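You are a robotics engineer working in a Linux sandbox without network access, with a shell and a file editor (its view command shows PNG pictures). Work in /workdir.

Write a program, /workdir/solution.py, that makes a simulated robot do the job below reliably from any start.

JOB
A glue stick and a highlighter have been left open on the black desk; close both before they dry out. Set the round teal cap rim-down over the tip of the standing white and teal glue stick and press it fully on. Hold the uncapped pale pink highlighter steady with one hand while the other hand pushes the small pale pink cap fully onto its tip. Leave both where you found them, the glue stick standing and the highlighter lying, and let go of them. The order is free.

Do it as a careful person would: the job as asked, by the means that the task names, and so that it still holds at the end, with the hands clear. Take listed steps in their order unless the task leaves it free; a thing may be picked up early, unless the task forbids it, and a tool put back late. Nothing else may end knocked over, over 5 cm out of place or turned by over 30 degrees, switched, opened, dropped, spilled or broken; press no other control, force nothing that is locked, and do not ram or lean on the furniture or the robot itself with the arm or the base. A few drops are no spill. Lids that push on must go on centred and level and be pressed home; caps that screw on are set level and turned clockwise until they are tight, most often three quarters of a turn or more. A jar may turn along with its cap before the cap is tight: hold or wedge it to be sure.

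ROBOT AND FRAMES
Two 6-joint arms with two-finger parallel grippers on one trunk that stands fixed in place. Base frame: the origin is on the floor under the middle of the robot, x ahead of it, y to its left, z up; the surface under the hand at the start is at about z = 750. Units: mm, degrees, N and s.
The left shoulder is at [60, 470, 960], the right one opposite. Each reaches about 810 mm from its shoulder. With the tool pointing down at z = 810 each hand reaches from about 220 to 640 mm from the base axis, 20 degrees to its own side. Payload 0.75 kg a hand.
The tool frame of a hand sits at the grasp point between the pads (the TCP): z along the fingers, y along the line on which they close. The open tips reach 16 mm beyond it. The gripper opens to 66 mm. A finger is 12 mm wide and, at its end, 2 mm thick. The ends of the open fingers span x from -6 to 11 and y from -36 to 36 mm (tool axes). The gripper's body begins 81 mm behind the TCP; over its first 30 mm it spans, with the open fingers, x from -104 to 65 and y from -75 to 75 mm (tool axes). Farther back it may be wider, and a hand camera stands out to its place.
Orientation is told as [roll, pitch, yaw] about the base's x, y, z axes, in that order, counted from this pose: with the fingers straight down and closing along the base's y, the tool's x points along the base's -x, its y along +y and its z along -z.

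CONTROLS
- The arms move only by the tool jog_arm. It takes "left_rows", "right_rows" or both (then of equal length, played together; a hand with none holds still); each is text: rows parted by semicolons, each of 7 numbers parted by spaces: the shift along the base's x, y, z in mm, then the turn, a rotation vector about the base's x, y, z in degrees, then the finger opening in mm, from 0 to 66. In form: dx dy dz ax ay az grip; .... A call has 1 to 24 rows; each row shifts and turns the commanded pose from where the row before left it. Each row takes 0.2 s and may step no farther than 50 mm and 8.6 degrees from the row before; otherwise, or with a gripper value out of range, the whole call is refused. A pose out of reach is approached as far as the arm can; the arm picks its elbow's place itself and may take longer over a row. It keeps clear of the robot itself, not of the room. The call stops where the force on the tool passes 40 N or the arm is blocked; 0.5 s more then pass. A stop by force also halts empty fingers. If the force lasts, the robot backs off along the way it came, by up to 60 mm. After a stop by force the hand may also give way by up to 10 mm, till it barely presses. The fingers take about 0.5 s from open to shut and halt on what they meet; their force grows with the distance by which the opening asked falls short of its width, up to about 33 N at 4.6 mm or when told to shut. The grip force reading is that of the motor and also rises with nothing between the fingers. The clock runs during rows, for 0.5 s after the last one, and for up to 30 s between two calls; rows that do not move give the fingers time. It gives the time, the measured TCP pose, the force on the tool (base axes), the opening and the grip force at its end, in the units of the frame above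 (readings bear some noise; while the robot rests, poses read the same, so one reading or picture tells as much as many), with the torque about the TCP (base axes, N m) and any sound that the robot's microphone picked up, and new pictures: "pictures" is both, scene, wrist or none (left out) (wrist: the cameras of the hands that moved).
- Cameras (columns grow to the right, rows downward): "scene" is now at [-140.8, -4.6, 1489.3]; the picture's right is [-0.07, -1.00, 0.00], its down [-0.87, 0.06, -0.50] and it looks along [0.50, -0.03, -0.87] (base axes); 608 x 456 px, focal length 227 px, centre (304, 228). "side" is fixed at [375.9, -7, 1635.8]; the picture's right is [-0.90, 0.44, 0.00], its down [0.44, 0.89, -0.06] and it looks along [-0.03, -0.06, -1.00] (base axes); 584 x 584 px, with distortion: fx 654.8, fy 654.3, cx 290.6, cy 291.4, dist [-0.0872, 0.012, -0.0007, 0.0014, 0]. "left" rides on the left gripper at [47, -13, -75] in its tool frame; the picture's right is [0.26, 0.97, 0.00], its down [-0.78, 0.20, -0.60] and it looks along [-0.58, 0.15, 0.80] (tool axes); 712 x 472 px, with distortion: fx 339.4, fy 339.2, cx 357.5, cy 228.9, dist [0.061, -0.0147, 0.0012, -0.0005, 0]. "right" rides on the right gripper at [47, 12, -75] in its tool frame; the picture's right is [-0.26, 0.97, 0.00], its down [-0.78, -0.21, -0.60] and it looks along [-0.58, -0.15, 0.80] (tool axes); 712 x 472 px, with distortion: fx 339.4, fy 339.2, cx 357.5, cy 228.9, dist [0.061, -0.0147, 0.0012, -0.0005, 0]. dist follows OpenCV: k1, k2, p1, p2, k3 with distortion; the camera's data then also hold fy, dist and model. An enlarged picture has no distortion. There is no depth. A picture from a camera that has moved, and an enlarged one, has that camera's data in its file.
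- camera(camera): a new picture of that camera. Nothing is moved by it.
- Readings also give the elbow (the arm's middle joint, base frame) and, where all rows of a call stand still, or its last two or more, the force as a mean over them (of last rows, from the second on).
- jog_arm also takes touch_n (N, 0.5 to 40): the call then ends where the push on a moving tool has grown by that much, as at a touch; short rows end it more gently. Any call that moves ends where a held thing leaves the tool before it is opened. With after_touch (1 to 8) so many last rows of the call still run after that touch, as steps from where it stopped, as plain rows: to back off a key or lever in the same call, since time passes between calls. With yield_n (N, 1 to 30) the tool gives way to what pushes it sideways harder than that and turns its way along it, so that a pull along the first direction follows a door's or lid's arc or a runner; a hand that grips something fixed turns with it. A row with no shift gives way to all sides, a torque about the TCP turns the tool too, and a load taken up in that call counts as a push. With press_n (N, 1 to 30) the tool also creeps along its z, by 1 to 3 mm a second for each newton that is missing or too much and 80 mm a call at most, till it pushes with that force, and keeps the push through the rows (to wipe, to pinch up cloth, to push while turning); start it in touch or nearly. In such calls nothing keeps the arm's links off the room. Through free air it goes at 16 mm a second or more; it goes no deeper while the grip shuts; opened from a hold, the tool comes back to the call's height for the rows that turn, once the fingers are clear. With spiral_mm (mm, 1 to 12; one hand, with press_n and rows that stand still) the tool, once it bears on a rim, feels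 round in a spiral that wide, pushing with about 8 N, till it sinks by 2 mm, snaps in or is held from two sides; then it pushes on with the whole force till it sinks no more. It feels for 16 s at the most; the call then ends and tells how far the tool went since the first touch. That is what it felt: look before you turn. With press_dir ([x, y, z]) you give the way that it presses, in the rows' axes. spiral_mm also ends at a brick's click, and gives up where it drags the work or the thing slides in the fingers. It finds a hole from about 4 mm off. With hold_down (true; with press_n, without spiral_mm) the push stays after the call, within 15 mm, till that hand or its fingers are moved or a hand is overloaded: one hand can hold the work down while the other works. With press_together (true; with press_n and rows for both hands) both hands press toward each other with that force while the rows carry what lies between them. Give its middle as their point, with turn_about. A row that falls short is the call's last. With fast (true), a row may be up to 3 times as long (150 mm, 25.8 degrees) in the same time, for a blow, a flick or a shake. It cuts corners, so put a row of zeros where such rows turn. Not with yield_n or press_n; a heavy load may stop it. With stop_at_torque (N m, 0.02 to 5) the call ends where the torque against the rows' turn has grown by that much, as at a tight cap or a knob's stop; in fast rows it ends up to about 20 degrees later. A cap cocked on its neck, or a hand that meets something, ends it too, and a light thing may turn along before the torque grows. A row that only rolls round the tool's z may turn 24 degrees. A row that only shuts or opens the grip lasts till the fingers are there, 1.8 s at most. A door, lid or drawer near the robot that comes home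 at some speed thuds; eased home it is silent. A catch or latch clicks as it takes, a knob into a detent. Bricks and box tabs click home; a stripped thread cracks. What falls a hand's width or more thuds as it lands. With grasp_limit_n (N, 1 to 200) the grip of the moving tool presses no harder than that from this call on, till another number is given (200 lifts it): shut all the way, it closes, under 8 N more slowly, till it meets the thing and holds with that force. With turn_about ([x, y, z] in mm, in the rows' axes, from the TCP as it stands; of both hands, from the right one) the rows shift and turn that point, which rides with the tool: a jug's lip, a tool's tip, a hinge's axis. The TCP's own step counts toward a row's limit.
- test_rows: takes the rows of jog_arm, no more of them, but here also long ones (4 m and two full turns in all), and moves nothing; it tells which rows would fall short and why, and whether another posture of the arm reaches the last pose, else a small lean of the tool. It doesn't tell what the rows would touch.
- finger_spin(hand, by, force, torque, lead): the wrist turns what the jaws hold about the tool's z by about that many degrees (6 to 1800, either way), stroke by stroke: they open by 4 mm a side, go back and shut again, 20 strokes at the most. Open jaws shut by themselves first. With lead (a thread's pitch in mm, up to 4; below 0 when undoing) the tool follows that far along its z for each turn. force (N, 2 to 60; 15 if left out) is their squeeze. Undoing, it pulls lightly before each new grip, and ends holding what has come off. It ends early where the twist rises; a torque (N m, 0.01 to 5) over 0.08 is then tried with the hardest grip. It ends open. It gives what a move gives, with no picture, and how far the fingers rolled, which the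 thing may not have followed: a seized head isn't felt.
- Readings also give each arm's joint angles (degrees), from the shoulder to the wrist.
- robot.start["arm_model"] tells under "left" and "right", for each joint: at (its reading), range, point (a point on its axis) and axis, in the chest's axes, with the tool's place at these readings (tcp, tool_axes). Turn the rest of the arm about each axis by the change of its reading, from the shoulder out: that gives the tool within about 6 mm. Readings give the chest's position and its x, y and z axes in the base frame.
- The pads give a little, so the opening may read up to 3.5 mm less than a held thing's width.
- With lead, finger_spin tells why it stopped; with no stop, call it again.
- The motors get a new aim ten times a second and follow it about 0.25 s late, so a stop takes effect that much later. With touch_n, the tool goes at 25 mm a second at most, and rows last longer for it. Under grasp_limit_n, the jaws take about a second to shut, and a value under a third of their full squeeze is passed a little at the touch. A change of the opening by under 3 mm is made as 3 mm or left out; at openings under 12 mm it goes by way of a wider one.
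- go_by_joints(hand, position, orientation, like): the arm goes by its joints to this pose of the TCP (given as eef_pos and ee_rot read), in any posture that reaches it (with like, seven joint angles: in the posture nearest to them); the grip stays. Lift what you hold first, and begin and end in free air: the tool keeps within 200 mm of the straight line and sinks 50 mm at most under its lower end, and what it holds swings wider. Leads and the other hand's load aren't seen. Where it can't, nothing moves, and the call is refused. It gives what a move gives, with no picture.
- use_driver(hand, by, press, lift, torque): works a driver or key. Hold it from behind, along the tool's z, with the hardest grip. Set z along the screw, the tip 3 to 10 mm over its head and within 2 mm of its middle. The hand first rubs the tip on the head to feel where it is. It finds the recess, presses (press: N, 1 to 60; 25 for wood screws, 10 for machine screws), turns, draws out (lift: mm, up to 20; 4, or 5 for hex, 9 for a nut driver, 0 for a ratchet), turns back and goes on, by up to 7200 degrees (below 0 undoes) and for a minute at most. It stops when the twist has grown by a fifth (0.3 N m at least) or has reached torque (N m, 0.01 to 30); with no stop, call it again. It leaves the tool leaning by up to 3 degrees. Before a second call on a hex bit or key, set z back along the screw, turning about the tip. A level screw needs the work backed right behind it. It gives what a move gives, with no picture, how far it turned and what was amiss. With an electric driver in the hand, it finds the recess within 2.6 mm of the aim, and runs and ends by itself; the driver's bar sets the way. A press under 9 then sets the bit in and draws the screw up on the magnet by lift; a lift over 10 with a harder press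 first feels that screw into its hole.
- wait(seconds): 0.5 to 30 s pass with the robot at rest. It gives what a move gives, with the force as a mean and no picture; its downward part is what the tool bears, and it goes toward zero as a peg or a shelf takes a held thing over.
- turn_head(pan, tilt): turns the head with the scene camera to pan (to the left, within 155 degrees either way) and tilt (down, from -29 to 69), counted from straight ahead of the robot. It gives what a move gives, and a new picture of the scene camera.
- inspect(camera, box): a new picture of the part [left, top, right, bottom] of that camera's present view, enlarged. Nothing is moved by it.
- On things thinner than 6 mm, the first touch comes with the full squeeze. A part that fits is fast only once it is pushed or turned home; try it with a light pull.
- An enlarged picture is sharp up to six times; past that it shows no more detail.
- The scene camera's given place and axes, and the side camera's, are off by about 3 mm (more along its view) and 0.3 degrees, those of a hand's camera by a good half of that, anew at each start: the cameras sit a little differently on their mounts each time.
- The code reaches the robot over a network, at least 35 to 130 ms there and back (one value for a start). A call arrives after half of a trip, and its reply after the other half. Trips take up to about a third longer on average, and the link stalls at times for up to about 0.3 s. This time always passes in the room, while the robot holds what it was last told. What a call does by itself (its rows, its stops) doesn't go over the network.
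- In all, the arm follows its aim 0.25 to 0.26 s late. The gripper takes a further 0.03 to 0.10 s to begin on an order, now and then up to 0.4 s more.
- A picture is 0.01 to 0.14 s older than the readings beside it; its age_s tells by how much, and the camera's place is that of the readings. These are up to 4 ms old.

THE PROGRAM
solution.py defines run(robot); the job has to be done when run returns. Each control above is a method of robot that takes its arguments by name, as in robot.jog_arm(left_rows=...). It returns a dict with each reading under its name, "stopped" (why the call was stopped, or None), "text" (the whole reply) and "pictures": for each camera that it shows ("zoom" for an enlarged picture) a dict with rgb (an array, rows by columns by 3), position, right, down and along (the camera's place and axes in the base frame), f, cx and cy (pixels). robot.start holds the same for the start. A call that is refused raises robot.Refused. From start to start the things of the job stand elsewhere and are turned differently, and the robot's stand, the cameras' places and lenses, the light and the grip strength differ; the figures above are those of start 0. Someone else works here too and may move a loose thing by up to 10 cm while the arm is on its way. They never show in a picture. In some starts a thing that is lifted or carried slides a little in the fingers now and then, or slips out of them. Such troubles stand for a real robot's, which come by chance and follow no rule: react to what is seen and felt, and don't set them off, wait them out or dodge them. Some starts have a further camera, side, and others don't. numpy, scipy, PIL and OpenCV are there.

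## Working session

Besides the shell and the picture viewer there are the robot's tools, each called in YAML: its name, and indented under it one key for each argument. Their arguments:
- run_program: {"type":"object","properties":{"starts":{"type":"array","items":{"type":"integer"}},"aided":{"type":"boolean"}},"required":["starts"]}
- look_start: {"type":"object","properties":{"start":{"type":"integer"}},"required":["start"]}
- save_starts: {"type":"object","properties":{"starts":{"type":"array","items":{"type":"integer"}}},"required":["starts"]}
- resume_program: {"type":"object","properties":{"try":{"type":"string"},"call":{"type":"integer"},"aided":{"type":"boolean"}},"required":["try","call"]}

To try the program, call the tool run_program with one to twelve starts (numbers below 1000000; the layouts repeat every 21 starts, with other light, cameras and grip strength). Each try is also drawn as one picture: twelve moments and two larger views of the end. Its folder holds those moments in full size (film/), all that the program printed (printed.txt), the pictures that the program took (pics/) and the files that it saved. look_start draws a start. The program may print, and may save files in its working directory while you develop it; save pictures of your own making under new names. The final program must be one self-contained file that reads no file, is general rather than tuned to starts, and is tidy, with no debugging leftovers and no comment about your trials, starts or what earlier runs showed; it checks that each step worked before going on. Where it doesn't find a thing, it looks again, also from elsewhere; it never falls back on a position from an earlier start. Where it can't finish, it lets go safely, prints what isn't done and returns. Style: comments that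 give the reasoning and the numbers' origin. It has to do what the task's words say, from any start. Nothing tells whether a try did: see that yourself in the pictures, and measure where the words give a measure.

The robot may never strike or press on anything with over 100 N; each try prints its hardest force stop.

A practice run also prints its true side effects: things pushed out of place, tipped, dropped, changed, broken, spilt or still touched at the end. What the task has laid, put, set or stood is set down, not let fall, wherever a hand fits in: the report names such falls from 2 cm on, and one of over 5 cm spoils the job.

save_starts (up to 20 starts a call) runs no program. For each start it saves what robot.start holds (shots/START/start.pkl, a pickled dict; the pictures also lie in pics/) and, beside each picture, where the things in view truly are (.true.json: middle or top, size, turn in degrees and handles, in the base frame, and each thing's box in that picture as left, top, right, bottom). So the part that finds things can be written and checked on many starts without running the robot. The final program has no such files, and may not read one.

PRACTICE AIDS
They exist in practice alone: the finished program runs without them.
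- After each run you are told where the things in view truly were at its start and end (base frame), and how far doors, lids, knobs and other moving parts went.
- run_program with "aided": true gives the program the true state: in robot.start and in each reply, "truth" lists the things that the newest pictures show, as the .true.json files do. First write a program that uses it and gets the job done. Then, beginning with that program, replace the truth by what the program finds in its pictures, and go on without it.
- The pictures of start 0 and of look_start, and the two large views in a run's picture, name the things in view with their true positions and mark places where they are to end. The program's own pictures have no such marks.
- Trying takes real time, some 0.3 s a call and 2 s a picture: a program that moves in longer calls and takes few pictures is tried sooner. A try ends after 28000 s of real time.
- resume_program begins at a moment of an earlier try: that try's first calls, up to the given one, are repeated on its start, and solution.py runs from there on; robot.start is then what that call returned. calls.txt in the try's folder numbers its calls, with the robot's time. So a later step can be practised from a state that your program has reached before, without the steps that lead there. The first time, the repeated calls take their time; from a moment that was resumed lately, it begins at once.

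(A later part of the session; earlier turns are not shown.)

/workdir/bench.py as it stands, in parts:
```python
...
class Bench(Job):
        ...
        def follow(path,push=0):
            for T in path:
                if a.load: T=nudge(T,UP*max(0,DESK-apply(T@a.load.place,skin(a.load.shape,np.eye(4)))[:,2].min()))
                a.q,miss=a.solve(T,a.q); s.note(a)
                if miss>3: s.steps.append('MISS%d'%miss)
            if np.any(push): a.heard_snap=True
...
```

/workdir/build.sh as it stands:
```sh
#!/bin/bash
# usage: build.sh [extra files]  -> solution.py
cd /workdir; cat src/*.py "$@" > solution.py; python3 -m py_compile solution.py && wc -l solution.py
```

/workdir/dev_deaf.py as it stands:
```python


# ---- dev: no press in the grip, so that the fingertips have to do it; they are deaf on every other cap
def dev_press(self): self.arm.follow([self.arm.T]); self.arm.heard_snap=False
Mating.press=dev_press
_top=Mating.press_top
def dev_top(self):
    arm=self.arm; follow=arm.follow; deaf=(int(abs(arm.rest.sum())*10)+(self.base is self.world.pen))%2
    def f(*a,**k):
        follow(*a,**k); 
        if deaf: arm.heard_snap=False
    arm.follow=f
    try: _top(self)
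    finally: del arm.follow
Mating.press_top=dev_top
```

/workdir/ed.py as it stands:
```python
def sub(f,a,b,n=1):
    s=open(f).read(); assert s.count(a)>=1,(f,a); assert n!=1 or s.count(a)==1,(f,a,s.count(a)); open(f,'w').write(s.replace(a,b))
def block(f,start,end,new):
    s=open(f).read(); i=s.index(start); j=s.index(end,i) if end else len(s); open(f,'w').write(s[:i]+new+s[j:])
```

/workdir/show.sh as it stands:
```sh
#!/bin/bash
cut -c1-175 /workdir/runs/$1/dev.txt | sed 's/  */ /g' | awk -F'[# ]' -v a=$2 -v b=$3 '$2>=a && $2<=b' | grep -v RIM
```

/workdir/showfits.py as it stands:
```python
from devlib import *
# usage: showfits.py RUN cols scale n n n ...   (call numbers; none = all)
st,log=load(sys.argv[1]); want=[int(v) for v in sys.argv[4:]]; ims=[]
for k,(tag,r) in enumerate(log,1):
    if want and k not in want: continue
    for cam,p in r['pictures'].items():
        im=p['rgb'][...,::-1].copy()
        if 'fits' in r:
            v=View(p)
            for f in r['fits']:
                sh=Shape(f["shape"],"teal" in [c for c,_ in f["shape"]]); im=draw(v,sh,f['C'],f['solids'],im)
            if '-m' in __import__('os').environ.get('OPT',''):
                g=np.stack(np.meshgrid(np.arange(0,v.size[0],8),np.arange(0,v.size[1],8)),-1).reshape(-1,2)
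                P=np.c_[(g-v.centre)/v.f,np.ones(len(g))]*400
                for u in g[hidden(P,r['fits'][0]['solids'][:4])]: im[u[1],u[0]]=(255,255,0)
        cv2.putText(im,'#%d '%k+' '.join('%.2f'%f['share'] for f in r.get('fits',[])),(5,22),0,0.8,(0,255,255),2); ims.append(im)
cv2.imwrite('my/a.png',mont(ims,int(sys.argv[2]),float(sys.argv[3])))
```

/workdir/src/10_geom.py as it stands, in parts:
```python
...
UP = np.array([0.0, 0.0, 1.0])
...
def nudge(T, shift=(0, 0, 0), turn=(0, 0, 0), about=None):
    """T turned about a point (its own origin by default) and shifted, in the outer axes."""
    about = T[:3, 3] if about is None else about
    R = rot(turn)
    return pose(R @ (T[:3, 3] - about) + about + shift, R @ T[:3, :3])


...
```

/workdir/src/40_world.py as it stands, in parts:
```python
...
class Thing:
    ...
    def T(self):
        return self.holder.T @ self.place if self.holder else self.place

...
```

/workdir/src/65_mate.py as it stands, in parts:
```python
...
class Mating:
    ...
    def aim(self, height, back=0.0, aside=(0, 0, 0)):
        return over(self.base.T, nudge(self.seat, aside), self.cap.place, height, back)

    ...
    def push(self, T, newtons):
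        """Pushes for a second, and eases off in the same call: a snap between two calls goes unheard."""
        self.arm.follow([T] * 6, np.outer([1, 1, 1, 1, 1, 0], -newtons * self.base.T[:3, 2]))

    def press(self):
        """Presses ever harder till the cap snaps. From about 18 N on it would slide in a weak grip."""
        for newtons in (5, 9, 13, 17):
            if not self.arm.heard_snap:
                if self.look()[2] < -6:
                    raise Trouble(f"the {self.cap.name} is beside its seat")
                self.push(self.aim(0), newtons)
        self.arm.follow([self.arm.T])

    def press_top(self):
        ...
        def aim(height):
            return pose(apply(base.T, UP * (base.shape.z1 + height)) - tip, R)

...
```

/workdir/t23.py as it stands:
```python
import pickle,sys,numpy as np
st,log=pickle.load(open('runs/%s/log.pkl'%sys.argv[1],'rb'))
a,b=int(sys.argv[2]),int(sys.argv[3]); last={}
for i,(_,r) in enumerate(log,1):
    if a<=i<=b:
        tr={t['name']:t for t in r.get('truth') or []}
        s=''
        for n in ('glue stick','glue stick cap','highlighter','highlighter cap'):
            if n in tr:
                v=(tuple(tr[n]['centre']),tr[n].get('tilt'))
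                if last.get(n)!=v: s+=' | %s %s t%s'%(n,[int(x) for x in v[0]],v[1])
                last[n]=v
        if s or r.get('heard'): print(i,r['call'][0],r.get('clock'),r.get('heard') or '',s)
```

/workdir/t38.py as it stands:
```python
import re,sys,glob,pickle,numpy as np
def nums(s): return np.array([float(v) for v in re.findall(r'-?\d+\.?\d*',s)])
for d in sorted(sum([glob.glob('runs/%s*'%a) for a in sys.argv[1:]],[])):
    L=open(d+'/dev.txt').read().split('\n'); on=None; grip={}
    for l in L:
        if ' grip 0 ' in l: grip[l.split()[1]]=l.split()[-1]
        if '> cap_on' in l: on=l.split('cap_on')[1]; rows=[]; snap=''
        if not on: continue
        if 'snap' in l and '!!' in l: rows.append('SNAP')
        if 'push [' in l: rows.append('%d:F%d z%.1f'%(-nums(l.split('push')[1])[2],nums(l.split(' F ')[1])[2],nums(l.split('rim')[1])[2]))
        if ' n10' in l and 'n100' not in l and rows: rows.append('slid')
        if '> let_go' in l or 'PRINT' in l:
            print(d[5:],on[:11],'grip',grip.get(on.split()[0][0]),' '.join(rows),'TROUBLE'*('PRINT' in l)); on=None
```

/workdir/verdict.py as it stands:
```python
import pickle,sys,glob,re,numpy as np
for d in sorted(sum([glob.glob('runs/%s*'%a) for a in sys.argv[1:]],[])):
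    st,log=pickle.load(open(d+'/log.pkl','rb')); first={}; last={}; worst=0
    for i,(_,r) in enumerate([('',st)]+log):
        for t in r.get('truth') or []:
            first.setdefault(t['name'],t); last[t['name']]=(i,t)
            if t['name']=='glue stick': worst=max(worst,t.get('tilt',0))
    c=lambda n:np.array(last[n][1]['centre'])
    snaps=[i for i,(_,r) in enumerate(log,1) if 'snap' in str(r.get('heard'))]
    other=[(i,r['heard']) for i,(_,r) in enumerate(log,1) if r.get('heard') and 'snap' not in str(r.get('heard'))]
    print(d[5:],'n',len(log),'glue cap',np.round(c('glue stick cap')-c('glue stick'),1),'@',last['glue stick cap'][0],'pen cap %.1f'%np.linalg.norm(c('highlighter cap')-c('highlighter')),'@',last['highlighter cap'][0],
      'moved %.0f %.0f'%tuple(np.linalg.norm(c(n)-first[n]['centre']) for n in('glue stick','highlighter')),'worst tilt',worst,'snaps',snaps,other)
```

run_program:
  starts: [40,41,42,43,44,45]
  aided: true

```text
start 40: the program ran to its end; ended at 205 s after 212 calls; force stops 0; side effects: none; picture: runs/031_start40/film.png
truly, at the start (base frame, mm): glue stick middle [445.0, 59.0, 791.0], turned -36.0 degrees; highlighter middle [364.0, -116.0, 756.0], turned -45.0 degrees; highlighter cap middle [417.0, -106.0, 768.0], turned -135.0 degrees; glue stick cap middle [523.0, 42.0, 767.0], turned -135.0 degrees; bead bracelet middle [556.0, -236.0, 755.0], turned -135.0 degrees; review notepad middle [478.0, -340.0, 752.0], turned -134.0 degrees; flower ruler middle [548.0, -302.0, 751.0], turned -134.0 degrees; reading sticker middle [610.0, -194.0, 750.0], turned -135.0 degrees; chilli sticker sheet middle [402.0, -430.0, 750.0], its own corners [[381.0, -324.0, 750.0], [295.0, -413.0,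 751.0], [424.0, -537.0, 750.0], [510.0, -448.0, 750.0]], 100% lying open; bouquet sticker middle [608.0, -277.0, 750.0], turned -135.0 degrees; blossom note pack middle [662.0, -140.0, 751.0], turned -135.0 degrees; library card sticker middle [648.0, -239.0, 750.0], turned -135.0 degrees; dark rose sticker middle [576.0, -384.0, 750.0], turned -135.0 degrees
truly, at the end (base frame, mm): glue stick middle [448.0, 57.0, 791.0], turned -36.0 degrees; highlighter middle [364.0, -115.0, 756.0], turned -45.0 degrees; chilli sticker sheet middle [402.0, -430.0, 750.0], its own corners [[381.0, -324.0, 750.0], [295.0, -413.0, 751.0], [424.0, -537.0, 750.0], [510.0, -448.0, 750.0]], 100% lying open; tube cap middle [387.0, -492.0, 764.0], turned 42.0 degrees; eye patch sachet middle [307.0, -498.0, 754.0], turned -130.0 degrees; review notepad middle [478.0, -340.0, 752.0], turned -134.0 degrees; hand cream tube middle [424.0, -534.0, 760.0], turned 42.0 degrees; glue stick cap middle [448.0, 57.0, 830.0], turned -163.0 degrees; flower ruler middle [548.0, -302.0, 751.0], turned -134.0 degrees; face mask sachet middle [251.0, -568.0, 751.0], turned -133.0 degrees; cushion sticker middle [547.0, -422.0, 750.0], turned -135.0 degrees; bead bracelet middle [556.0, -236.0, 755.0], turned -135.0 degrees; lip mask sachet middle [394.0, -584.0, 752.0], turned -134.0 degrees; dark rose sticker middle [576.0, -384.0, 750.0], turned -135.0 degrees; highlighter cap middle [415.0, -65.0, 756.0], turned 133.0 degrees; index tab pack middle [522.0, -556.0, 751.0], turned -136.0 degrees
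truly, parts that move: tweezer arm turns from 0 (shut) to 3 (open) degrees: -0 at the start, -0 to -0 on the way, -0 at the end; ink pad lid turns from 0 (shut) to 180 (open) degrees: 180 at the start, 180 to 180 on the way, 180 at the end
real 338s cpu 52s

start 41: the program ran to its end; ended at 284 s after 311 calls; force stops 0; side effects: none; picture: runs/031_start41/film.png
truly, at the start (base frame, mm): glue stick middle [439.0, 67.0, 791.0], turned 56.0 degrees; highlighter middle [364.0, -116.0, 756.0], turned -45.0 degrees; highlighter cap middle [417.0, -106.0, 768.0], turned -135.0 degrees; glue stick cap middle [523.0, 42.0, 767.0], turned -135.0 degrees; bead bracelet middle [556.0, -236.0, 755.0], turned -135.0 degrees; review notepad middle [478.0, -340.0, 752.0], turned -134.0 degrees; flower ruler middle [548.0, -302.0, 751.0], turned -134.0 degrees; reading sticker middle [610.0, -194.0, 750.0], turned -135.0 degrees; blossom note pack middle [662.0, -140.0, 751.0], turned -135.0 degrees; bouquet sticker middle [608.0, -277.0, 750.0], turned -135.0 degrees; chilli sticker sheet middle [402.0, -430.0, 750.0], its own corners [[381.0, -324.0, 750.0], [295.0, -413.0, 751.0], [424.0, -537.0, 750.0], [510.0, -448.0, 750.0]], 100% lying open; library card sticker middle [648.0, -239.0, 750.0], turned -135.0 degrees; dark rose sticker middle [576.0, -384.0, 750.0], turned -135.0 degrees
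truly, at the end (base frame, mm): glue stick middle [439.0, 69.0, 791.0], turned 55.0 degrees; highlighter middle [364.0, -115.0, 756.0], turned -44.0 degrees; chilli sticker sheet middle [402.0, -430.0, 750.0], its own corners [[381.0, -324.0, 750.0], [295.0, -413.0, 751.0], [424.0, -537.0, 750.0], [510.0, -448.0, 750.0]], 100% lying open; tube cap middle [387.0, -492.0, 764.0], turned 42.0 degrees; review notepad middle [478.0, -340.0, 752.0], turned -134.0 degrees; eye patch sachet middle [307.0, -498.0, 754.0], turned -130.0 degrees; glue stick cap middle [439.0, 69.0, 830.0], turned -121.0 degrees; hand cream tube middle [424.0, -534.0, 760.0], turned 42.0 degrees; flower ruler middle [548.0, -302.0, 751.0], turned -134.0 degrees; face mask sachet middle [251.0, -568.0, 751.0], turned -133.0 degrees; bead bracelet middle [556.0, -236.0, 755.0], turned -135.0 degrees; cushion sticker middle [547.0, -422.0, 750.0], turned -135.0 degrees; highlighter cap middle [414.0, -64.0, 756.0], turned 131.0 degrees; dark rose sticker middle [576.0, -384.0, 750.0], turned -135.0 degrees; lip mask sachet middle [394.0, -584.0, 752.0], turned -134.0 degrees; bouquet sticker middle [608.0, -277.0, 750.0], turned -135.0 degrees
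truly, parts that move: tweezer arm turns from 0 (shut) to 3 (open) degrees: -0 at the start, -0 to -0 on the way, -0 at the end; ink pad lid turns from 0 (shut) to 180 (open) degrees: 180 at the start, 180 to 180 on the way, 180 at the end
#49 Beginning anew: the glue stick is not where it was.
real 470s cpu 78s

start 42: the program ran to its end; ended at 212 s after 205 calls; force stops 0; side effects: none; picture: runs/031_start42/film.png
truly, at the start (base frame, mm): glue stick middle [494.0, -74.0, 791.0], turned 92.0 degrees; highlighter middle [364.0, -116.0, 756.0], turned -45.0 degrees; glue stick cap middle [523.0, 42.0, 767.0], turned -135.0 degrees; highlighter cap middle [417.0, -106.0, 768.0], turned -135.0 degrees; review notepad middle [478.0, -340.0, 752.0], turned -134.0 degrees; bead bracelet middle [556.0, -236.0, 755.0], turned -135.0 degrees; chilli sticker sheet middle [402.0, -430.0, 750.0], its own corners [[381.0, -324.0, 750.0], [295.0, -413.0, 751.0], [424.0, -537.0, 750.0], [510.0, -448.0, 750.0]], 100% lying open; flower ruler middle [548.0, -302.0, 751.0], turned -134.0 degrees
truly, at the end (base frame, mm): glue stick middle [495.0, -73.0, 791.0], turned 92.0 degrees; highlighter middle [356.0, -113.0, 756.0], turned -45.0 degrees; chilli sticker sheet middle [402.0, -430.0, 750.0], its own corners [[381.0, -324.0, 750.0], [295.0, -413.0, 751.0], [424.0, -537.0, 750.0], [510.0, -448.0, 750.0]], 100% lying open; tube cap middle [387.0, -492.0, 764.0], turned 42.0 degrees; eye patch sachet middle [307.0, -498.0, 754.0], turned -130.0 degrees; review notepad middle [478.0, -340.0, 752.0], turned -134.0 degrees; hand cream tube middle [424.0, -534.0, 760.0], turned 42.0 degrees; flower ruler middle [548.0, -302.0, 751.0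], turned -134.0 degrees; face mask sachet middle [251.0, -568.0, 751.0], turned -133.0 degrees; glue stick cap middle [495.0, -73.0, 830.0], turned -166.0 degrees; cushion sticker middle [547.0, -422.0, 750.0], turned -135.0 degrees; bead bracelet middle [556.0, -236.0, 755.0], turned -135.0 degrees; lip mask sachet middle [394.0, -584.0, 752.0], turned -134.0 degrees; highlighter cap middle [406.0, -63.0, 756.0], turned 130.0 degrees; dark rose sticker middle [576.0, -384.0, 750.0], turned -135.0 degrees; index tab pack middle [522.0, -556.0, 751.0], turned -136.0 degrees
truly, parts that move: tweezer arm turns from 0 (shut) to 3 (open) degrees: -0 at the start, -0 to -0 on the way, -0 at the end; ink pad lid turns from 0 (shut) to 180 (open) degrees: 180 at the start, 180 to 180 on the way, 180 at the end
real 349s cpu 61s

start 43: the program ran to its end; ended at 214 s after 230 calls; force stops 0; side effects: none; picture: runs/031_start43/film.png
truly, at the start (base frame, mm): glue stick middle [454.0, -28.0, 791.0], turned 95.0 degrees; highlighter middle [329.0, -81.0, 756.0], turned -45.0 degrees; glue stick cap middle [488.0, 78.0, 767.0], turned -135.0 degrees; highlighter cap middle [382.0, -71.0, 768.0], turned -135.0 degrees; review notepad middle [443.0, -305.0, 752.0], turned -134.0 degrees; bead bracelet middle [520.0, -200.0, 755.0], turned -135.0 degrees; chilli sticker sheet middle [367.0, -395.0, 750.0], its own corners [[345.0, -289.0, 750.0], [260.0, -377.0, 751.0], [389.0, -502.0, 750.0], [474.0, -413.0, 750.0]], 100% lying open; flower ruler middle [513.0, -266.0, 751.0], turned -134.0 degrees; tube cap middle [351.0, -457.0, 764.0], turned 42.0 degrees; blossom note pack middle [626.0, -105.0, 751.0], turned -135.0 degrees;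 reading sticker middle [574.0, -158.0, 750.0], turned -135.0 degrees; bouquet sticker middle [573.0, -242.0, 750.0], turned -135.0 degrees; eye patch sachet middle [272.0, -463.0, 754.0], turned -130.0 degrees
truly, at the end (base frame, mm): glue stick middle [452.0, -27.0, 791.0], turned 95.0 degrees; highlighter middle [331.0, -79.0, 756.0], turned -45.0 degrees; chilli sticker sheet middle [367.0, -395.0, 750.0], its own corners [[345.0, -289.0, 750.0], [260.0, -377.0, 751.0], [389.0, -502.0, 750.0], [474.0, -413.0, 750.0]], 100% lying open; tube cap middle [351.0, -457.0, 764.0], turned 42.0 degrees; eye patch sachet middle [272.0, -463.0, 754.0], turned -130.0 degrees; review notepad middle [443.0, -305.0, 752.0], turned -134.0 degrees; hand cream tube middle [388.0, -499.0, 760.0], turned 42.0 degrees; cushion sticker middle [511.0, -387.0, 750.0], turned -135.0 degrees; flower ruler middle [513.0, -266.0, 751.0], turned -134.0 degrees; face mask sachet middle [216.0, -533.0, 751.0], turned -133.0 degrees; lip mask sachet middle [359.0, -549.0, 752.0], turned -134.0 degrees; dark rose sticker middle [540.0, -349.0, 750.0], turned -135.0 degrees; bead bracelet middle [520.0, -200.0, 755.0], turned -135.0 degrees; index tab pack middle [487.0, -520.0, 751.0], turned -136.0 degrees; tweezer arm middle [538.0, -443.0, 754.0], turned to -0.0 degrees (shut 0.0, open 3.0); tweezers middle [539.0, -449.0, 751.0], turned -42.0 degrees
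truly, parts that move: ink pad lid turns from 0 (shut) to 180 (open) degrees: 180 at the start, 180 to 180 on the way, 180 at the end; tweezer arm turns from 0 (shut) to 3 (open) degrees: -0 at the start, -0 to -0 on the way, -0 at the end
real 375s cpu 59s

start 44: the program ran to its end; ended at 217 s after 220 calls; force stops 0; side effects: none; picture: runs/031_start44/film.png
truly, at the start (base frame, mm): glue stick middle [570.0, -66.0, 791.0], turned -123.0 degrees; highlighter middle [364.0, -116.0, 756.0], turned -45.0 degrees; glue stick cap middle [523.0, 43.0, 767.0], turned -135.0 degrees; highlighter cap middle [417.0, -106.0, 768.0], turned -135.0 degrees; review notepad middle [479.0, -340.0, 752.0], turned -134.0 degrees; bead bracelet middle [556.0, -236.0, 755.0], turned -135.0 degrees; chilli sticker sheet middle [402.0, -430.0, 750.0], its own corners [[381.0, -324.0, 750.0], [295.0, -413.0, 751.0], [424.0, -537.0, 750.0], [510.0, -448.0, 750.0]], 100% lying open; flower ruler middle [548.0, -302.0, 751.0], turned -134.0 degrees; tube cap middle [387.0, -492.0, 764.0], turned 42.0 degrees; bouquet sticker middle [608.0, -277.0, 750.0], turned -135.0 degrees; reading sticker middle [610.0, -193.0, 750.0], turned -135.0 degrees; eye patch sachet middle [307.0, -498.0, 754.0], turned -130.0 degrees; dark rose sticker middle [576.0, -384.0, 750.0], turned -135.0 degrees; cushion sticker middle [547.0, -422.0, 750.0], turned -135.0 degrees; blossom note pack middle [662.0, -140.0, 751.0], turned -135.0 degrees; hand cream tube middle [424.0, -534.0, 760.0], turned 42.0 degrees
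truly, at the end (base frame, mm): glue stick middle [571.0, -66.0, 791.0], turned -123.0 degrees; highlighter middle [364.0, -115.0, 756.0], turned -45.0 degrees; chilli sticker sheet middle [402.0, -430.0, 750.0], its own corners [[381.0, -324.0, 750.0], [295.0, -413.0, 751.0], [424.0, -537.0, 750.0], [510.0, -448.0, 750.0]], 100% lying open; eye patch sachet middle [307.0, -498.0, 754.0], turned -130.0 degrees; tube cap middle [387.0, -492.0, 764.0], turned 42.0 degrees; review notepad middle [479.0, -340.0, 752.0], turned -134.0 degrees; hand cream tube middle [424.0, -534.0, 760.0], turned 42.0 degrees; flower ruler middle [548.0, -302.0, 751.0], turned -134.0 degrees; face mask sachet middle [251.0, -568.0, 751.0], turned -133.0 degrees; cushion sticker middle [547.0, -422.0, 750.0], turned -135.0 degrees; bead bracelet middle [556.0, -236.0, 755.0], turned -135.0 degrees; lip mask sachet middle [394.0, -584.0, 752.0], turned -134.0 degrees; highlighter cap middle [415.0, -64.0, 756.0], turned 132.0 degrees; dark rose sticker middle [576.0, -384.0, 750.0], turned -135.0 degrees; index tab pack middle [522.0, -556.0, 751.0], turned -136.0 degrees; bouquet sticker middle [608.0, -277.0, 750.0], turned -135.0 degrees
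real 376s cpu 66s

start 45: the program ran to its end; ended at 257 s after 282 calls; force stops 0; side effects: none; picture: runs/031_start45/film.png
truly, at the start (base frame, mm): glue stick middle [465.0, -106.0, 791.0], turned 4.0 degrees; highlighter middle [329.0, -152.0, 756.0], turned -45.0 degrees; glue stick cap middle [488.0, 7.0, 767.0], turned -135.0 degrees; highlighter cap middle [382.0, -141.0, 768.0], turned -135.0 degrees; review notepad middle [443.0, -376.0, 752.0], turned -134.0 degrees; bead bracelet middle [520.0, -271.0, 755.0], turned -135.0 degrees; flower ruler middle [513.0, -337.0, 751.0], turned -134.0 degrees; chilli sticker sheet middle [367.0, -466.0, 750.0], its own corners [[345.0, -359.0, 750.0], [260.0, -448.0, 751.0], [389.0, -572.0, 750.0], [474.0, -483.0, 750.0]], 100% lying open; bouquet sticker middle [573.0, -312.0, 750.0], turned -135.0 degrees; dark rose sticker middle [540.0, -419.0, 750.0], turned -135.0 degrees; cushion sticker middle [511.0, -457.0, 750.0], turned -135.0 degrees; reading sticker middle [574.0, -229.0, 750.0], turned -135.0 degrees; tube cap middle [351.0, -527.0, 764.0], turned 42.0 degrees; library card sticker middle [613.0, -274.0, 750.0], turned -135.0 degrees; book coaster middle [604.0, -417.0, 752.0], turned -135.0 degrees; hand cream tube middle [388.0, -569.0, 760.0], turned 42.0 degrees
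truly, at the end (base frame, mm): glue stick middle [468.0, -104.0, 791.0], turned 3.0 degrees; highlighter middle [330.0, -149.0, 756.0], turned -45.0 degrees; review notepad middle [443.0, -376.0, 752.0], turned -134.0 degrees; chilli sticker sheet middle [367.0, -466.0, 750.0], its own corners [[345.0, -359.0, 750.0], [260.0, -448.0, 751.0], [389.0, -572.0, 750.0], [474.0, -483.0, 750.0]], 100% lying open; tube cap middle [351.0, -527.0, 764.0], turned 42.0 degrees; eye patch sachet middle [272.0, -534.0, 754.0], turned -130.0 degrees; glue stick cap middle [468.0, -104.0, 830.0], turned -141.0 degrees; flower ruler middle [513.0, -337.0, 751.0], turned -134.0 degrees; bead bracelet middle [520.0, -271.0, 755.0], turned -135.0 degrees; highlighter cap middle [381.0, -99.0, 756.0], turned 133.0 degrees; hand cream tube middle [388.0, -569.0, 760.0], turned 42.0 degrees; cushion sticker middle [511.0, -457.0, 750.0], turned -135.0 degrees; dark rose sticker middle [540.0, -419.0, 750.0], turned -135.0 degrees; bouquet sticker middle [573.0, -312.0, 750.0], turned -135.0 degrees; face mask sachet middle [216.0, -604.0, 751.0], turned -133.0 degrees; reading sticker middle [574.0, -229.0, 750.0], turned -135.0 degrees
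truly, parts that move: ink pad lid turns from 0 (shut) to 180 (open) degrees: 180 at the start, 180 to 180 on the way, 180 at the end
real 451s cpu 80s
```

```bash
cd /workdir && python3 verdict.py 031 && python3 t38.py 031 | cut -c1-200 && ./show.sh 031_start41 36 56 | cut -c1-200
```

```text
031_start40 n 212 glue cap [ 0.  0. 39.] @ 212 pen cap 71.4 @ 212 moved 4 1 worst tilt 2 snaps [78, 182] []
031_start41 n 311 glue cap [ 0.  0. 39.] @ 311 pen cap 71.4 @ 311 moved 2 1 worst tilt 1 snaps [165, 281] []
031_start42 n 205 glue cap [ 0.  0. 39.] @ 205 pen cap 70.7 @ 205 moved 1 9 worst tilt 1 snaps [69, 171] []
031_start43 n 230 glue cap [ 0.  0. 39.] @ 230 pen cap 71.4 @ 225 moved 2 3 worst tilt 2 snaps [90, 199] []
031_start44 n 220 glue cap [ 0.  0. 39.] @ 215 pen cap 72.1 @ 220 moved 1 1 worst tilt 1 snaps [75, 190] []
031_start45 n 282 glue cap [ 0.  0. 39.] @ 282 pen cap 71.4 @ 282 moved 4 3 worst tilt 1 snaps [144, 252] []
031_start40  left glue  grip 23.2 5:F6 z2.5 9:F-4 z1.8 13:F-4 z1.2 SNAP 17:F3 z-5.4 
031_start40  left highl grip 23.5 5:F3 z-0.9 SNAP 9:F3 z-0.1 
031_start41  right glue grip 30.9  TROUBLE
031_start41  right glue grip 30.5 SNAP 5:F5 z-0.6 
031_start41  left highl grip 30.7 5:F5 z-0.4 SNAP 9:F7 z-0.5 
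031_start42  left glue  grip 33.4 5:F5 z1.1 SNAP 9:F6 z0.1 
031_start42  left highl grip 32.6 5:F4 z-1.0 SNAP 9:F1 z-0.5 
031_start43  left glue  grip 24.3 5:F5 z0.5 slid SNAP 9:F-3 z-0.7 
031_start43  left highl grip 23.5 5:F-4 z-0.2 SNAP 9:F-1 z-0.5 
031_start44  right glue grip 33.3 5:F6 z2.5 SNAP 9:F4 z0.5 
031_start44  left highl grip 33.5 5:F9 z3.0 SNAP 9:F5 z1.9 
031_start45  right glue grip 33.3 5:F0 z1.4 9:F2 z1.3 SNAP 13:F1 z0.5 
031_start45  left highl grip 32.9 5:F3 z0.0 SNAP 9:F3 z1.9 
#36 r grip 0 gap 24.8 30.9
#37 r teal cap ok 0.93 n100 [-3.1 0.6 1. ] [ 1.7 5.3 -1.4] doubt [2.2 2. ] err [ 2.7 -2.9 -0.4] tilt 0
#37 > cap_on right glue stick
#37 > bring right
#37 > travel right
#38 r go [531.6 39.7 888.6] err [ 5.4 1.4 -9.7 -0.5 0.3 0.3] F [-1.9 -2.5 -9.1] gap 24.8 
#40 r swung [391.8 11.4 919.5] q [ 58.8 27.5 87.9 -24.5 26.6 32.9] off [-0.2 -1.1 1.9 1.9 -1.5 -1.8] t 40.4
#40 > watch
#41 s glue stick ok 0.94 n100 [-0. -0.1 -0.1] [0.2 1.5 2. ] doubt [2.1 0.2] err [ 4.3 -2.3 -0. ] tilt 0
#42 s highlighter ok 0.97 n100 [-0.2 -0.1 -1.8] [-0.2 -0.1 0.1] doubt [2. 0.3] err [ 3.3 -3.1 0. ] tilt 90
#43 s pink cap ok 0.95 n100 [-0. -0. -0.5] [-0.1 -0.4 -0.6] doubt [2. 3.2] err [ 3.3 -3. -0.1] tilt 0
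#44 r teal cap ok 0.80 n100 [ 0. -0.1 0. ] [0.4 0.9 0.2] doubt [1. 0.9] err [ 1.2 -8.2 -4.7] tilt 2
#45 r go [385.9 10.8 889.2] err [-1.6 -1.9 3.9 0.2 -0.5 -0. ] F [2.2 4.1 6. ] gap 24.8 
#46 r go [385.1 9.8 879.3] err [-2.4 -3. -6. -0.5 0.4 0.1] F [ -7.6 -14.4 2.5] gap 24.8 
#47 r go [388.1 11.7 883.1] err [ 0.6 -1. -2.2 -0.4 0. 0.3] F [ -6.9 -11.8 0.3] gap 24.8 
#48 r teal cap ok 0.82 n100 [-0.1 0. 0.1] [ 1.2 7.7 -1.7] doubt [1. 0.8] err [ 1.6 -8.2 -4.1] tilt 1
#48 r glue stick NO 0.43 n100 [-0.6 2. 1.8] [-0.3 0.1 -0.2] doubt [18. 2.8] err [ 4.3 -2.3 -0. ] tilt 0
#49 r teal cap ok 0.82 n100 [-0.1 -0.1 0.1] [ 1.7 8.8 -2.5] doubt [0.6 0.7] err [ 2. -8. -3.9] tilt 2
#49 r glue stick NO 0.41 n100 [-0.9 -0.1 1.5] [-0.4 -0.3 -0.1] doubt [33.6 5.3] err [ 4.3 -2.3 -0. ] tilt 0
#49 PRINT Beginning anew: the glue stick is not where it was.
#49 > recover
#49 > survey
#51 > put_back right
#51 > bring right
#51 > travel right
#52 r go [389.3 11.1 917.2] err [ 1.8 -0.7 -6.7 -0.3 0.4 -0.6] F [ -0.4 -2.7 -10.3] gap 24.8 
#54 r swung [523.2 41.9 908.2] q [ 45. 49.9 50.3 14.9 40.2 -23.5] off [-0.2 -1.1 1.9 1.9 -1.5 -1.8] t 50.7
#54 > watch
#55 s glue stick ok 0.94 n100 [ 0. -0.2 0.2] [0.2 1.4 1.9] doubt [1.9 0.2] err [ 4.3 -2.3 -0. ] tilt 0
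#56 s highlighter ok 0.96 n100 [-0.1 -0.2 -1.7] [-0.4 -0.1 0.2] doubt [1.8 0.3] err [ 3.3 -3.1 0.1] tilt 90
```

```bash
cd /workdir && ./show.sh 031_start40 68 84 | cut -c1-200; python3 t23.py 031_start40 68 84; python3 showfits.py 031_start41 2 0.8 48 49; ./show.sh 031_start41 100 170 | grep -E "PRINT|>|NO" | cut -c1-160
```

```text
#68 l teal cap ok 0.75 n100 [0. 0. 0.1] [-1.8 8.7 -0.6] doubt [0.2 0.3] err [ 1.2 -1.7 -0.5] tilt 1
#68 l glue stick ok 0.94 n100 [0.2 0.1 0.3] [-1.1 4.1 -0.3] doubt [1.3 0.4] err [ 1.3 -1.9 -0. ] tilt 0
#69 l go [443.9 58.6 839.6] err [-2.7 1.2 -2.9 0.3 0.6 0.1] F [-18. 11.4 5. ] gap 23.7 rim [-3. 1.4 2.2] 
#70 l teal cap ok 0.85 n100 [-0. -0. -0.1] [ 1.2 -5.9 0.5] doubt [0.2 0.3] err [ 1.1 -1.5 -0.2] tilt 1
#70 l glue stick ok 0.97 n100 [-2.3 -0.6 0.4] [ 1.3 -4.1 -0.1] doubt [1.3 0.4] err [ 3.1 -2.9 0. ] tilt 1
#70 > press
#71 l teal cap ok 0.82 n100 [-0. 0. -0.1] [ 1.1 -5.4 0.5] doubt [0.2 0.3] err [ 2.6 -1.7 0.1] tilt 1
#71 l glue stick ok 0.97 n100 [-0.3 -0.1 0.2] [ 1. -2.7 0. ] doubt [0.8 0.4] err [ 3. -3. 0.] tilt 1
#72 l go [445.8 56.8 840. ] err [-0.5 -0.4 2.5 -0.1 0.1 -0. ] F [-18.1 12.1 6.1] gap 23.7 rim [-0.6 -0.5 2.5] push [-0. 0. -5.]
#73 l teal cap ok 0.79 n100 [-0.1 0.2 -0.3] [ 2.4 -8.5 0.5] doubt [0.2 0.2] err [ 2.8 -1.2 0.4] tilt 1
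#73 l glue stick ok 0.96 n100 [-0.3 0.7 0.1] [ 1.4 -2.9 -0.5] doubt [1.5 0.4] err [ 2.1 -2.1 0. ] tilt 2
#74 l go [446.4 56.3 839.3] err [-0.1 -0.6 1.8 0. -0.1 0.4] F [-0.4 0. -4.4] gap 23.7 rim [-0.1 -0.6 1.8] push [-0. 0. -9.]
#75 l teal cap ok 0.80 n100 [-0.1 0.3 -0.4] [-0.8 9.9 -0.9] doubt [0.1 0.2] err [ 3.4 -0.8 -0.3] tilt 2
#75 l glue stick ok 0.96 n100 [ 0.4 0.3 -0.3] [ 0.7 1.1 -0.7] doubt [1.6 0.5] err [ 2.2 -1.3 0. ] tilt 2
#76 l go [446.2 57. 838.7] err [-0.6 0.4 1.2 0.1 -0.3 0.2] F [-1.5 0.7 -4. ] gap 23.7 rim [-0.5 0.4 1.2] push [ -0.1 0.1 -13. ]
#77 l teal cap ok 0.79 n100 [-0.1 0.6 -0.7] [-0.3 10.3 -0.6] doubt [0.1 0.2] err [ 2.4 -0.9 -1.9] tilt 3
#77 l glue stick ok 0.97 n100 [ 0.3 -0.7 -0.4] [ 1.1 -2.1 -0.3] doubt [1.6 0.5] err [ 2.3 -2.4 0. ] tilt 2
#78 !! snap None
#78 l go [446.5 57.9 832. ] err [-0.5 1.4 -5.4 0.4 0.1 -0.2] F [-19.5 11.4 3.8] gap 23.7 rim [-0.4 1.6 -5.4] push [ -0.1 0.2 -17. ]
#79 l go [446.9 57.5 833.5] err [ 0.4 -0.4 1.5 -0.1 0. -0.1] F [-8.7 5.4 1.5] gap 23.7 rim [-0. 1.1 -4. ] 
#79 > let_go left
#80 l grip 45.269999999999996 gap 45.8 0.1
#81 l go [467.5 89.6 860.2] err [ 0.7 -0.7 -5.4 0.1 0.6 0.2] F [-1.3 -0.2 -8.9] gap 45.8 
#81 > travel left
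#82 l go [469.1 89.3 900.8] err [ 1.6 -0.3 0.6 -0.1 -0.5 0.1] F [-0.5 -1.5 -7.9] gap 45.8 
68 inspect None   | glue stick [445, 59, 791] t0 | glue stick cap [445, 59, 839] t1 | highlighter [364, -116, 756] t90 | highlighter cap [417, -106, 768] t0
69 jog_arm 62.5   | glue stick [443, 60, 791] t0 | glue stick cap [444, 59, 831] t1
70 inspect None   | glue stick [443, 60, 791] t1
72 jog_arm 65.1   | glue stick [444, 59, 791] t2 | glue stick cap [444, 57, 831] t1
74 jog_arm 67.3   | glue stick [444, 58, 791] t2 | glue stick cap [444, 56, 831] t2
76 jog_arm 69.5   | glue stick cap [445, 57, 831] t3
77 inspect None   | glue stick [444, 59, 791] t2 | glue stick cap [445, 57, 832] t3
78 jog_arm 72.0 snap  | glue stick [445, 58, 793] t0 | glue stick cap [445, 58, 832] t0
79 jog_arm 72.8   | glue stick [446, 58, 795] t0 | glue stick cap [446, 58, 833] t0
80 jog_arm 73.8   | glue stick [448, 57, 791] t0 | glue stick cap [448, 57, 830] t0
#103 > cap_on right glue stick
#103 > bring right
#103 > travel right
#105 > watch
#163 > press
#166 > let_go right
#168 > travel right
```

View /workdir/my/a.png

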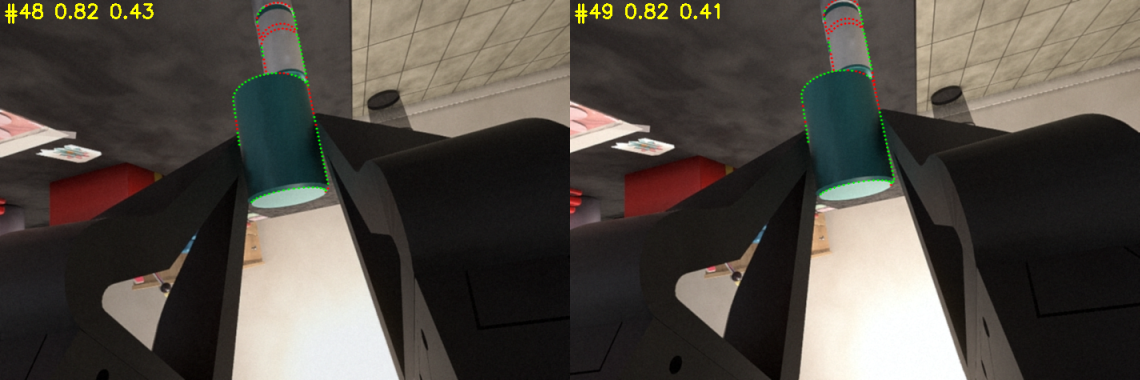

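```bash
cd /workdir && python3 - <<'E'
from ed import *
sub('src/65_mate.py','''        """Pushes for a second, and eases off in the same call: a snap between two calls goes unheard."""
        self.arm.follow([T] * 6, np.outer([1, 1, 1, 1, 1, 0], -newtons * self.base.T[:3, 2]))
''','''        """Pushes for a second, and eases off to 3 N in the same call: a snap between two calls goes unheard."""
        self.arm.follow([T] * 6, np.outer([newtons] * 5 + [3], -self.base.T[:3, 2]))
''')
sub('src/65_mate.py','''                self.push(self.aim(0), newtons)
        self.arm.follow([self.arm.T])
''','''                self.push(self.aim(0), newtons)
        self.arm.follow([nudge(self.arm.T, -3 * UP)])      # no strain sideways, and the base stays on the desk
''')
E
./build.sh dev_run.py dev_deaf.py
```

```text
1677 solution.py
```

run_program:
  starts: [39,36,37]
  aided: true

```text
start 39: the program ran to its end; ended at 254 s after 286 calls; force stops 0; side effects: none; picture: runs/032_start39/film.png
truly, at the start (base frame, mm): glue stick middle [375.0, 18.0, 791.0], turned -151.0 degrees; highlighter middle [364.0, -116.0, 756.0], turned -45.0 degrees; glue stick cap middle [523.0, 43.0, 767.0], turned -135.0 degrees; highlighter cap middle [417.0, -106.0, 768.0], turned -135.0 degrees; review notepad middle [479.0, -340.0, 752.0], turned -134.0 degrees; bead bracelet middle [556.0, -236.0, 755.0], turned -135.0 degrees; flower ruler middle [548.0, -302.0, 751.0], turned -134.0 degrees; chilli sticker sheet middle [402.0, -430.0, 750.0], its own corners [[381.0, -324.0, 750.0], [295.0, -413.0, 751.0], [424.0, -537.0, 750.0], [510.0, -448.0, 750.0]], 100% lying open; reading sticker middle [610.0, -193.0, 750.0], turned -135.0 degrees
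truly, at the end (base frame, mm): glue stick middle [374.0, 19.0, 791.0], turned -151.0 degrees; highlighter middle [362.0, -120.0, 757.0], turned -46.0 degrees; chilli sticker sheet middle [402.0, -430.0, 750.0], its own corners [[381.0, -324.0, 750.0], [295.0, -413.0, 751.0], [424.0, -537.0, 750.0], [510.0, -448.0, 750.0]], 100% lying open; tube cap middle [387.0, -492.0, 764.0], turned 42.0 degrees; eye patch sachet middle [307.0, -498.0, 754.0], turned -130.0 degrees; review notepad middle [479.0, -340.0, 752.0], turned -134.0 degrees; hand cream tube middle [424.0, -534.0, 760.0], turned 42.0 degrees; face mask sachet middle [251.0, -568.0, 751.0], turned -133.0 degrees; flower ruler middle [548.0, -302.0, 751.0], turned -134.0 degrees; cushion sticker middle [547.0, -422.0, 750.0], turned -135.0 degrees; bead bracelet middle [556.0, -236.0, 755.0], turned -135.0 degrees; glue stick cap middle [374.0, 19.0, 830.0], turned -141.0 degrees; lip mask sachet middle [394.0, -584.0, 752.0], turned -134.0 degrees; highlighter cap middle [413.0, -70.0, 757.0], turned 134.0 degrees; dark rose sticker middle [576.0, -384.0, 750.0], turned -135.0 degrees; index tab pack middle [522.0, -556.0, 751.0], turned -136.0 degrees
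#127 The teal cap sits on the glue stick and was pressed hard, but was not heard to snap.
real 350s cpu 57s

start 36: the program ran to its end; ended at 288 s after 291 calls; force stops 0; side effects: none; picture: runs/032_start36/film.png
truly, at the start (base frame, mm): glue stick middle [449.0, 107.0, 791.0], turned -169.0 degrees; highlighter middle [329.0, -81.0, 756.0], turned -45.0 degrees; highlighter cap middle [382.0, -71.0, 768.0], turned -135.0 degrees; bead bracelet middle [520.0, -200.0, 755.0], turned -135.0 degrees; glue stick cap middle [488.0, 78.0, 767.0], turned -135.0 degrees; review notepad middle [443.0, -305.0, 752.0], turned -134.0 degrees; flower ruler middle [513.0, -266.0, 751.0], turned -134.0 degrees; reading sticker middle [574.0, -158.0, 750.0], turned -135.0 degrees; bouquet sticker middle [573.0, -241.0, 750.0], turned -135.0 degrees; blossom note pack middle [626.0, -104.0, 751.0], turned -135.0 degrees; library card sticker middle [613.0, -203.0, 750.0], turned -135.0 degrees; chilli sticker sheet middle [367.0, -395.0, 750.0], its own corners [[345.0, -289.0, 750.0], [260.0, -377.0, 751.0], [389.0, -501.0, 750.0], [474.0, -413.0, 750.0]], 100% lying open; dark rose sticker middle [540.0, -349.0, 750.0], turned -135.0 degrees; cushion sticker middle [511.0, -387.0, 750.0], turned -135.0 degrees; coffee sticker middle [669.0, -146.0, 751.0], turned -135.0 degrees; tube cap middle [351.0, -457.0, 764.0], turned 42.0 degrees
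truly, at the end (base frame, mm): glue stick middle [449.0, 108.0, 791.0], turned -169.0 degrees; highlighter middle [330.0, -80.0, 756.0], turned -45.0 degrees; chilli sticker sheet middle [367.0, -395.0, 750.0], its own corners [[345.0, -289.0, 750.0], [260.0, -377.0, 751.0], [389.0, -501.0, 750.0], [474.0, -413.0, 750.0]], 100% lying open; tube cap middle [351.0, -457.0, 764.0], turned 42.0 degrees; review notepad middle [443.0, -305.0, 752.0], turned -134.0 degrees; eye patch sachet middle [272.0, -463.0, 754.0], turned -130.0 degrees; hand cream tube middle [388.0, -499.0, 760.0], turned 42.0 degrees; glue stick cap middle [449.0, 108.0, 830.0], turned -132.0 degrees; cushion sticker middle [511.0, -387.0, 750.0], turned -135.0 degrees; flower ruler middle [513.0, -266.0, 751.0], turned -134.0 degrees; face mask sachet middle [216.0, -533.0, 751.0], turned -133.0 degrees; lip mask sachet middle [359.0, -549.0, 752.0], turned -134.0 degrees; dark rose sticker middle [540.0, -349.0, 750.0], turned -135.0 degrees; bead bracelet middle [520.0, -200.0, 755.0], turned -135.0 degrees; index tab pack middle [487.0, -520.0, 751.0], turned -136.0 degrees; tweezer arm middle [538.0, -443.0, 754.0], turned to -0.0 degrees (shut 0.0, open 3.0)
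truly, parts that move: ink pad lid turns from 0 (shut) to 180 (open) degrees: 180 at the start, 180 to 180 on the way, 180 at the end; tweezer arm turns from 0 (shut) to 3 (open) degrees: -0 at the start, -0 to -0 on the way, -0 at the end
#113 Beginning anew: the glue stick is not where it was.
#265 The pink cap sits on the highlighter and was pressed hard, but was not heard to snap.
real 445s cpu 124s

start 37: the program ran to its end; ended at 346 s after 364 calls; force stops 1, the hardest at 40 N; side effects: none; picture: runs/032_start37/film.png
truly, at the start (base frame, mm): glue stick middle [380.0, 44.0, 791.0], turned 20.0 degrees; highlighter middle [329.0, -81.0, 756.0], turned -45.0 degrees; highlighter cap middle [382.0, -71.0, 768.0], turned -135.0 degrees; bead bracelet middle [520.0, -200.0, 755.0], turned -135.0 degrees; review notepad middle [443.0, -305.0, 752.0], turned -134.0 degrees; flower ruler middle [513.0, -266.0, 751.0], turned -134.0 degrees; reading sticker middle [574.0, -158.0, 750.0], turned -135.0 degrees; bouquet sticker middle [573.0, -241.0, 750.0], turned -135.0 degrees; chilli sticker sheet middle [367.0, -395.0, 750.0], its own corners [[345.0, -289.0, 750.0], [260.0, -377.0, 751.0], [389.0, -501.0, 750.0], [474.0, -413.0, 750.0]], 100% lying open; library card sticker middle [613.0, -203.0, 750.0], turned -135.0 degrees; glue stick cap middle [488.0, 78.0, 767.0], turned -135.0 degrees; dark rose sticker middle [540.0, -349.0, 750.0], turned -135.0 degrees; blossom note pack middle [626.0, -104.0, 751.0], turned -135.0 degrees; cushion sticker middle [511.0, -387.0, 750.0], turned -135.0 degrees; tube cap middle [351.0, -457.0, 764.0], turned 42.0 degrees; book coaster middle [604.0, -346.0, 752.0], turned -135.0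 degrees
truly, at the end (base frame, mm): glue stick middle [381.0, 44.0, 791.0], turned 20.0 degrees; highlighter middle [328.0, -80.0, 756.0], turned -46.0 degrees; chilli sticker sheet middle [367.0, -395.0, 750.0], its own corners [[345.0, -289.0, 750.0], [260.0, -377.0, 751.0], [389.0, -501.0, 750.0], [474.0, -413.0, 750.0]], 100% lying open; tube cap middle [351.0, -457.0, 764.0], turned 42.0 degrees; eye patch sachet middle [272.0, -463.0, 754.0], turned -130.0 degrees; review notepad middle [443.0, -305.0, 752.0], turned -134.0 degrees; hand cream tube middle [388.0, -499.0, 760.0], turned 42.0 degrees; face mask sachet middle [216.0, -533.0, 751.0], turned -133.0 degrees; cushion sticker middle [511.0, -387.0, 750.0], turned -135.0 degrees; flower ruler middle [513.0, -266.0, 751.0], turned -134.0 degrees; lip mask sachet middle [359.0, -549.0, 752.0], turned -134.0 degrees; glue stick cap middle [381.0, 44.0, 830.0], turned -91.0 degrees; dark rose sticker middle [540.0, -349.0, 750.0], turned -135.0 degrees; bead bracelet middle [520.0, -200.0, 755.0], turned -135.0 degrees; index tab pack middle [487.0, -520.0, 751.0], turned -136.0 degrees; tweezer arm middle [538.0, -443.0, 754.0], turned to -0.0 degrees (shut 0.0, open 3.0)
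truly, parts that move: ink pad lid turns from 0 (shut) to 180 (open) degrees: 180 at the start, 180 to 180 on the way, 180 at the end; tweezer arm turns from 0 (shut) to 3 (open) degrees: -0 at the start, -0 to -0 on the way, -0 at the end
#169 Beginning anew: the highlighter slipped out of the right hand.
#333 Beginning anew: the left arm was stopped: stopped in row 5 (left hand): the force on the tool passed its limit at 40 N (the readings are from after the stop); the commanded pose is now the measured one.
real 514s cpu 94s
```

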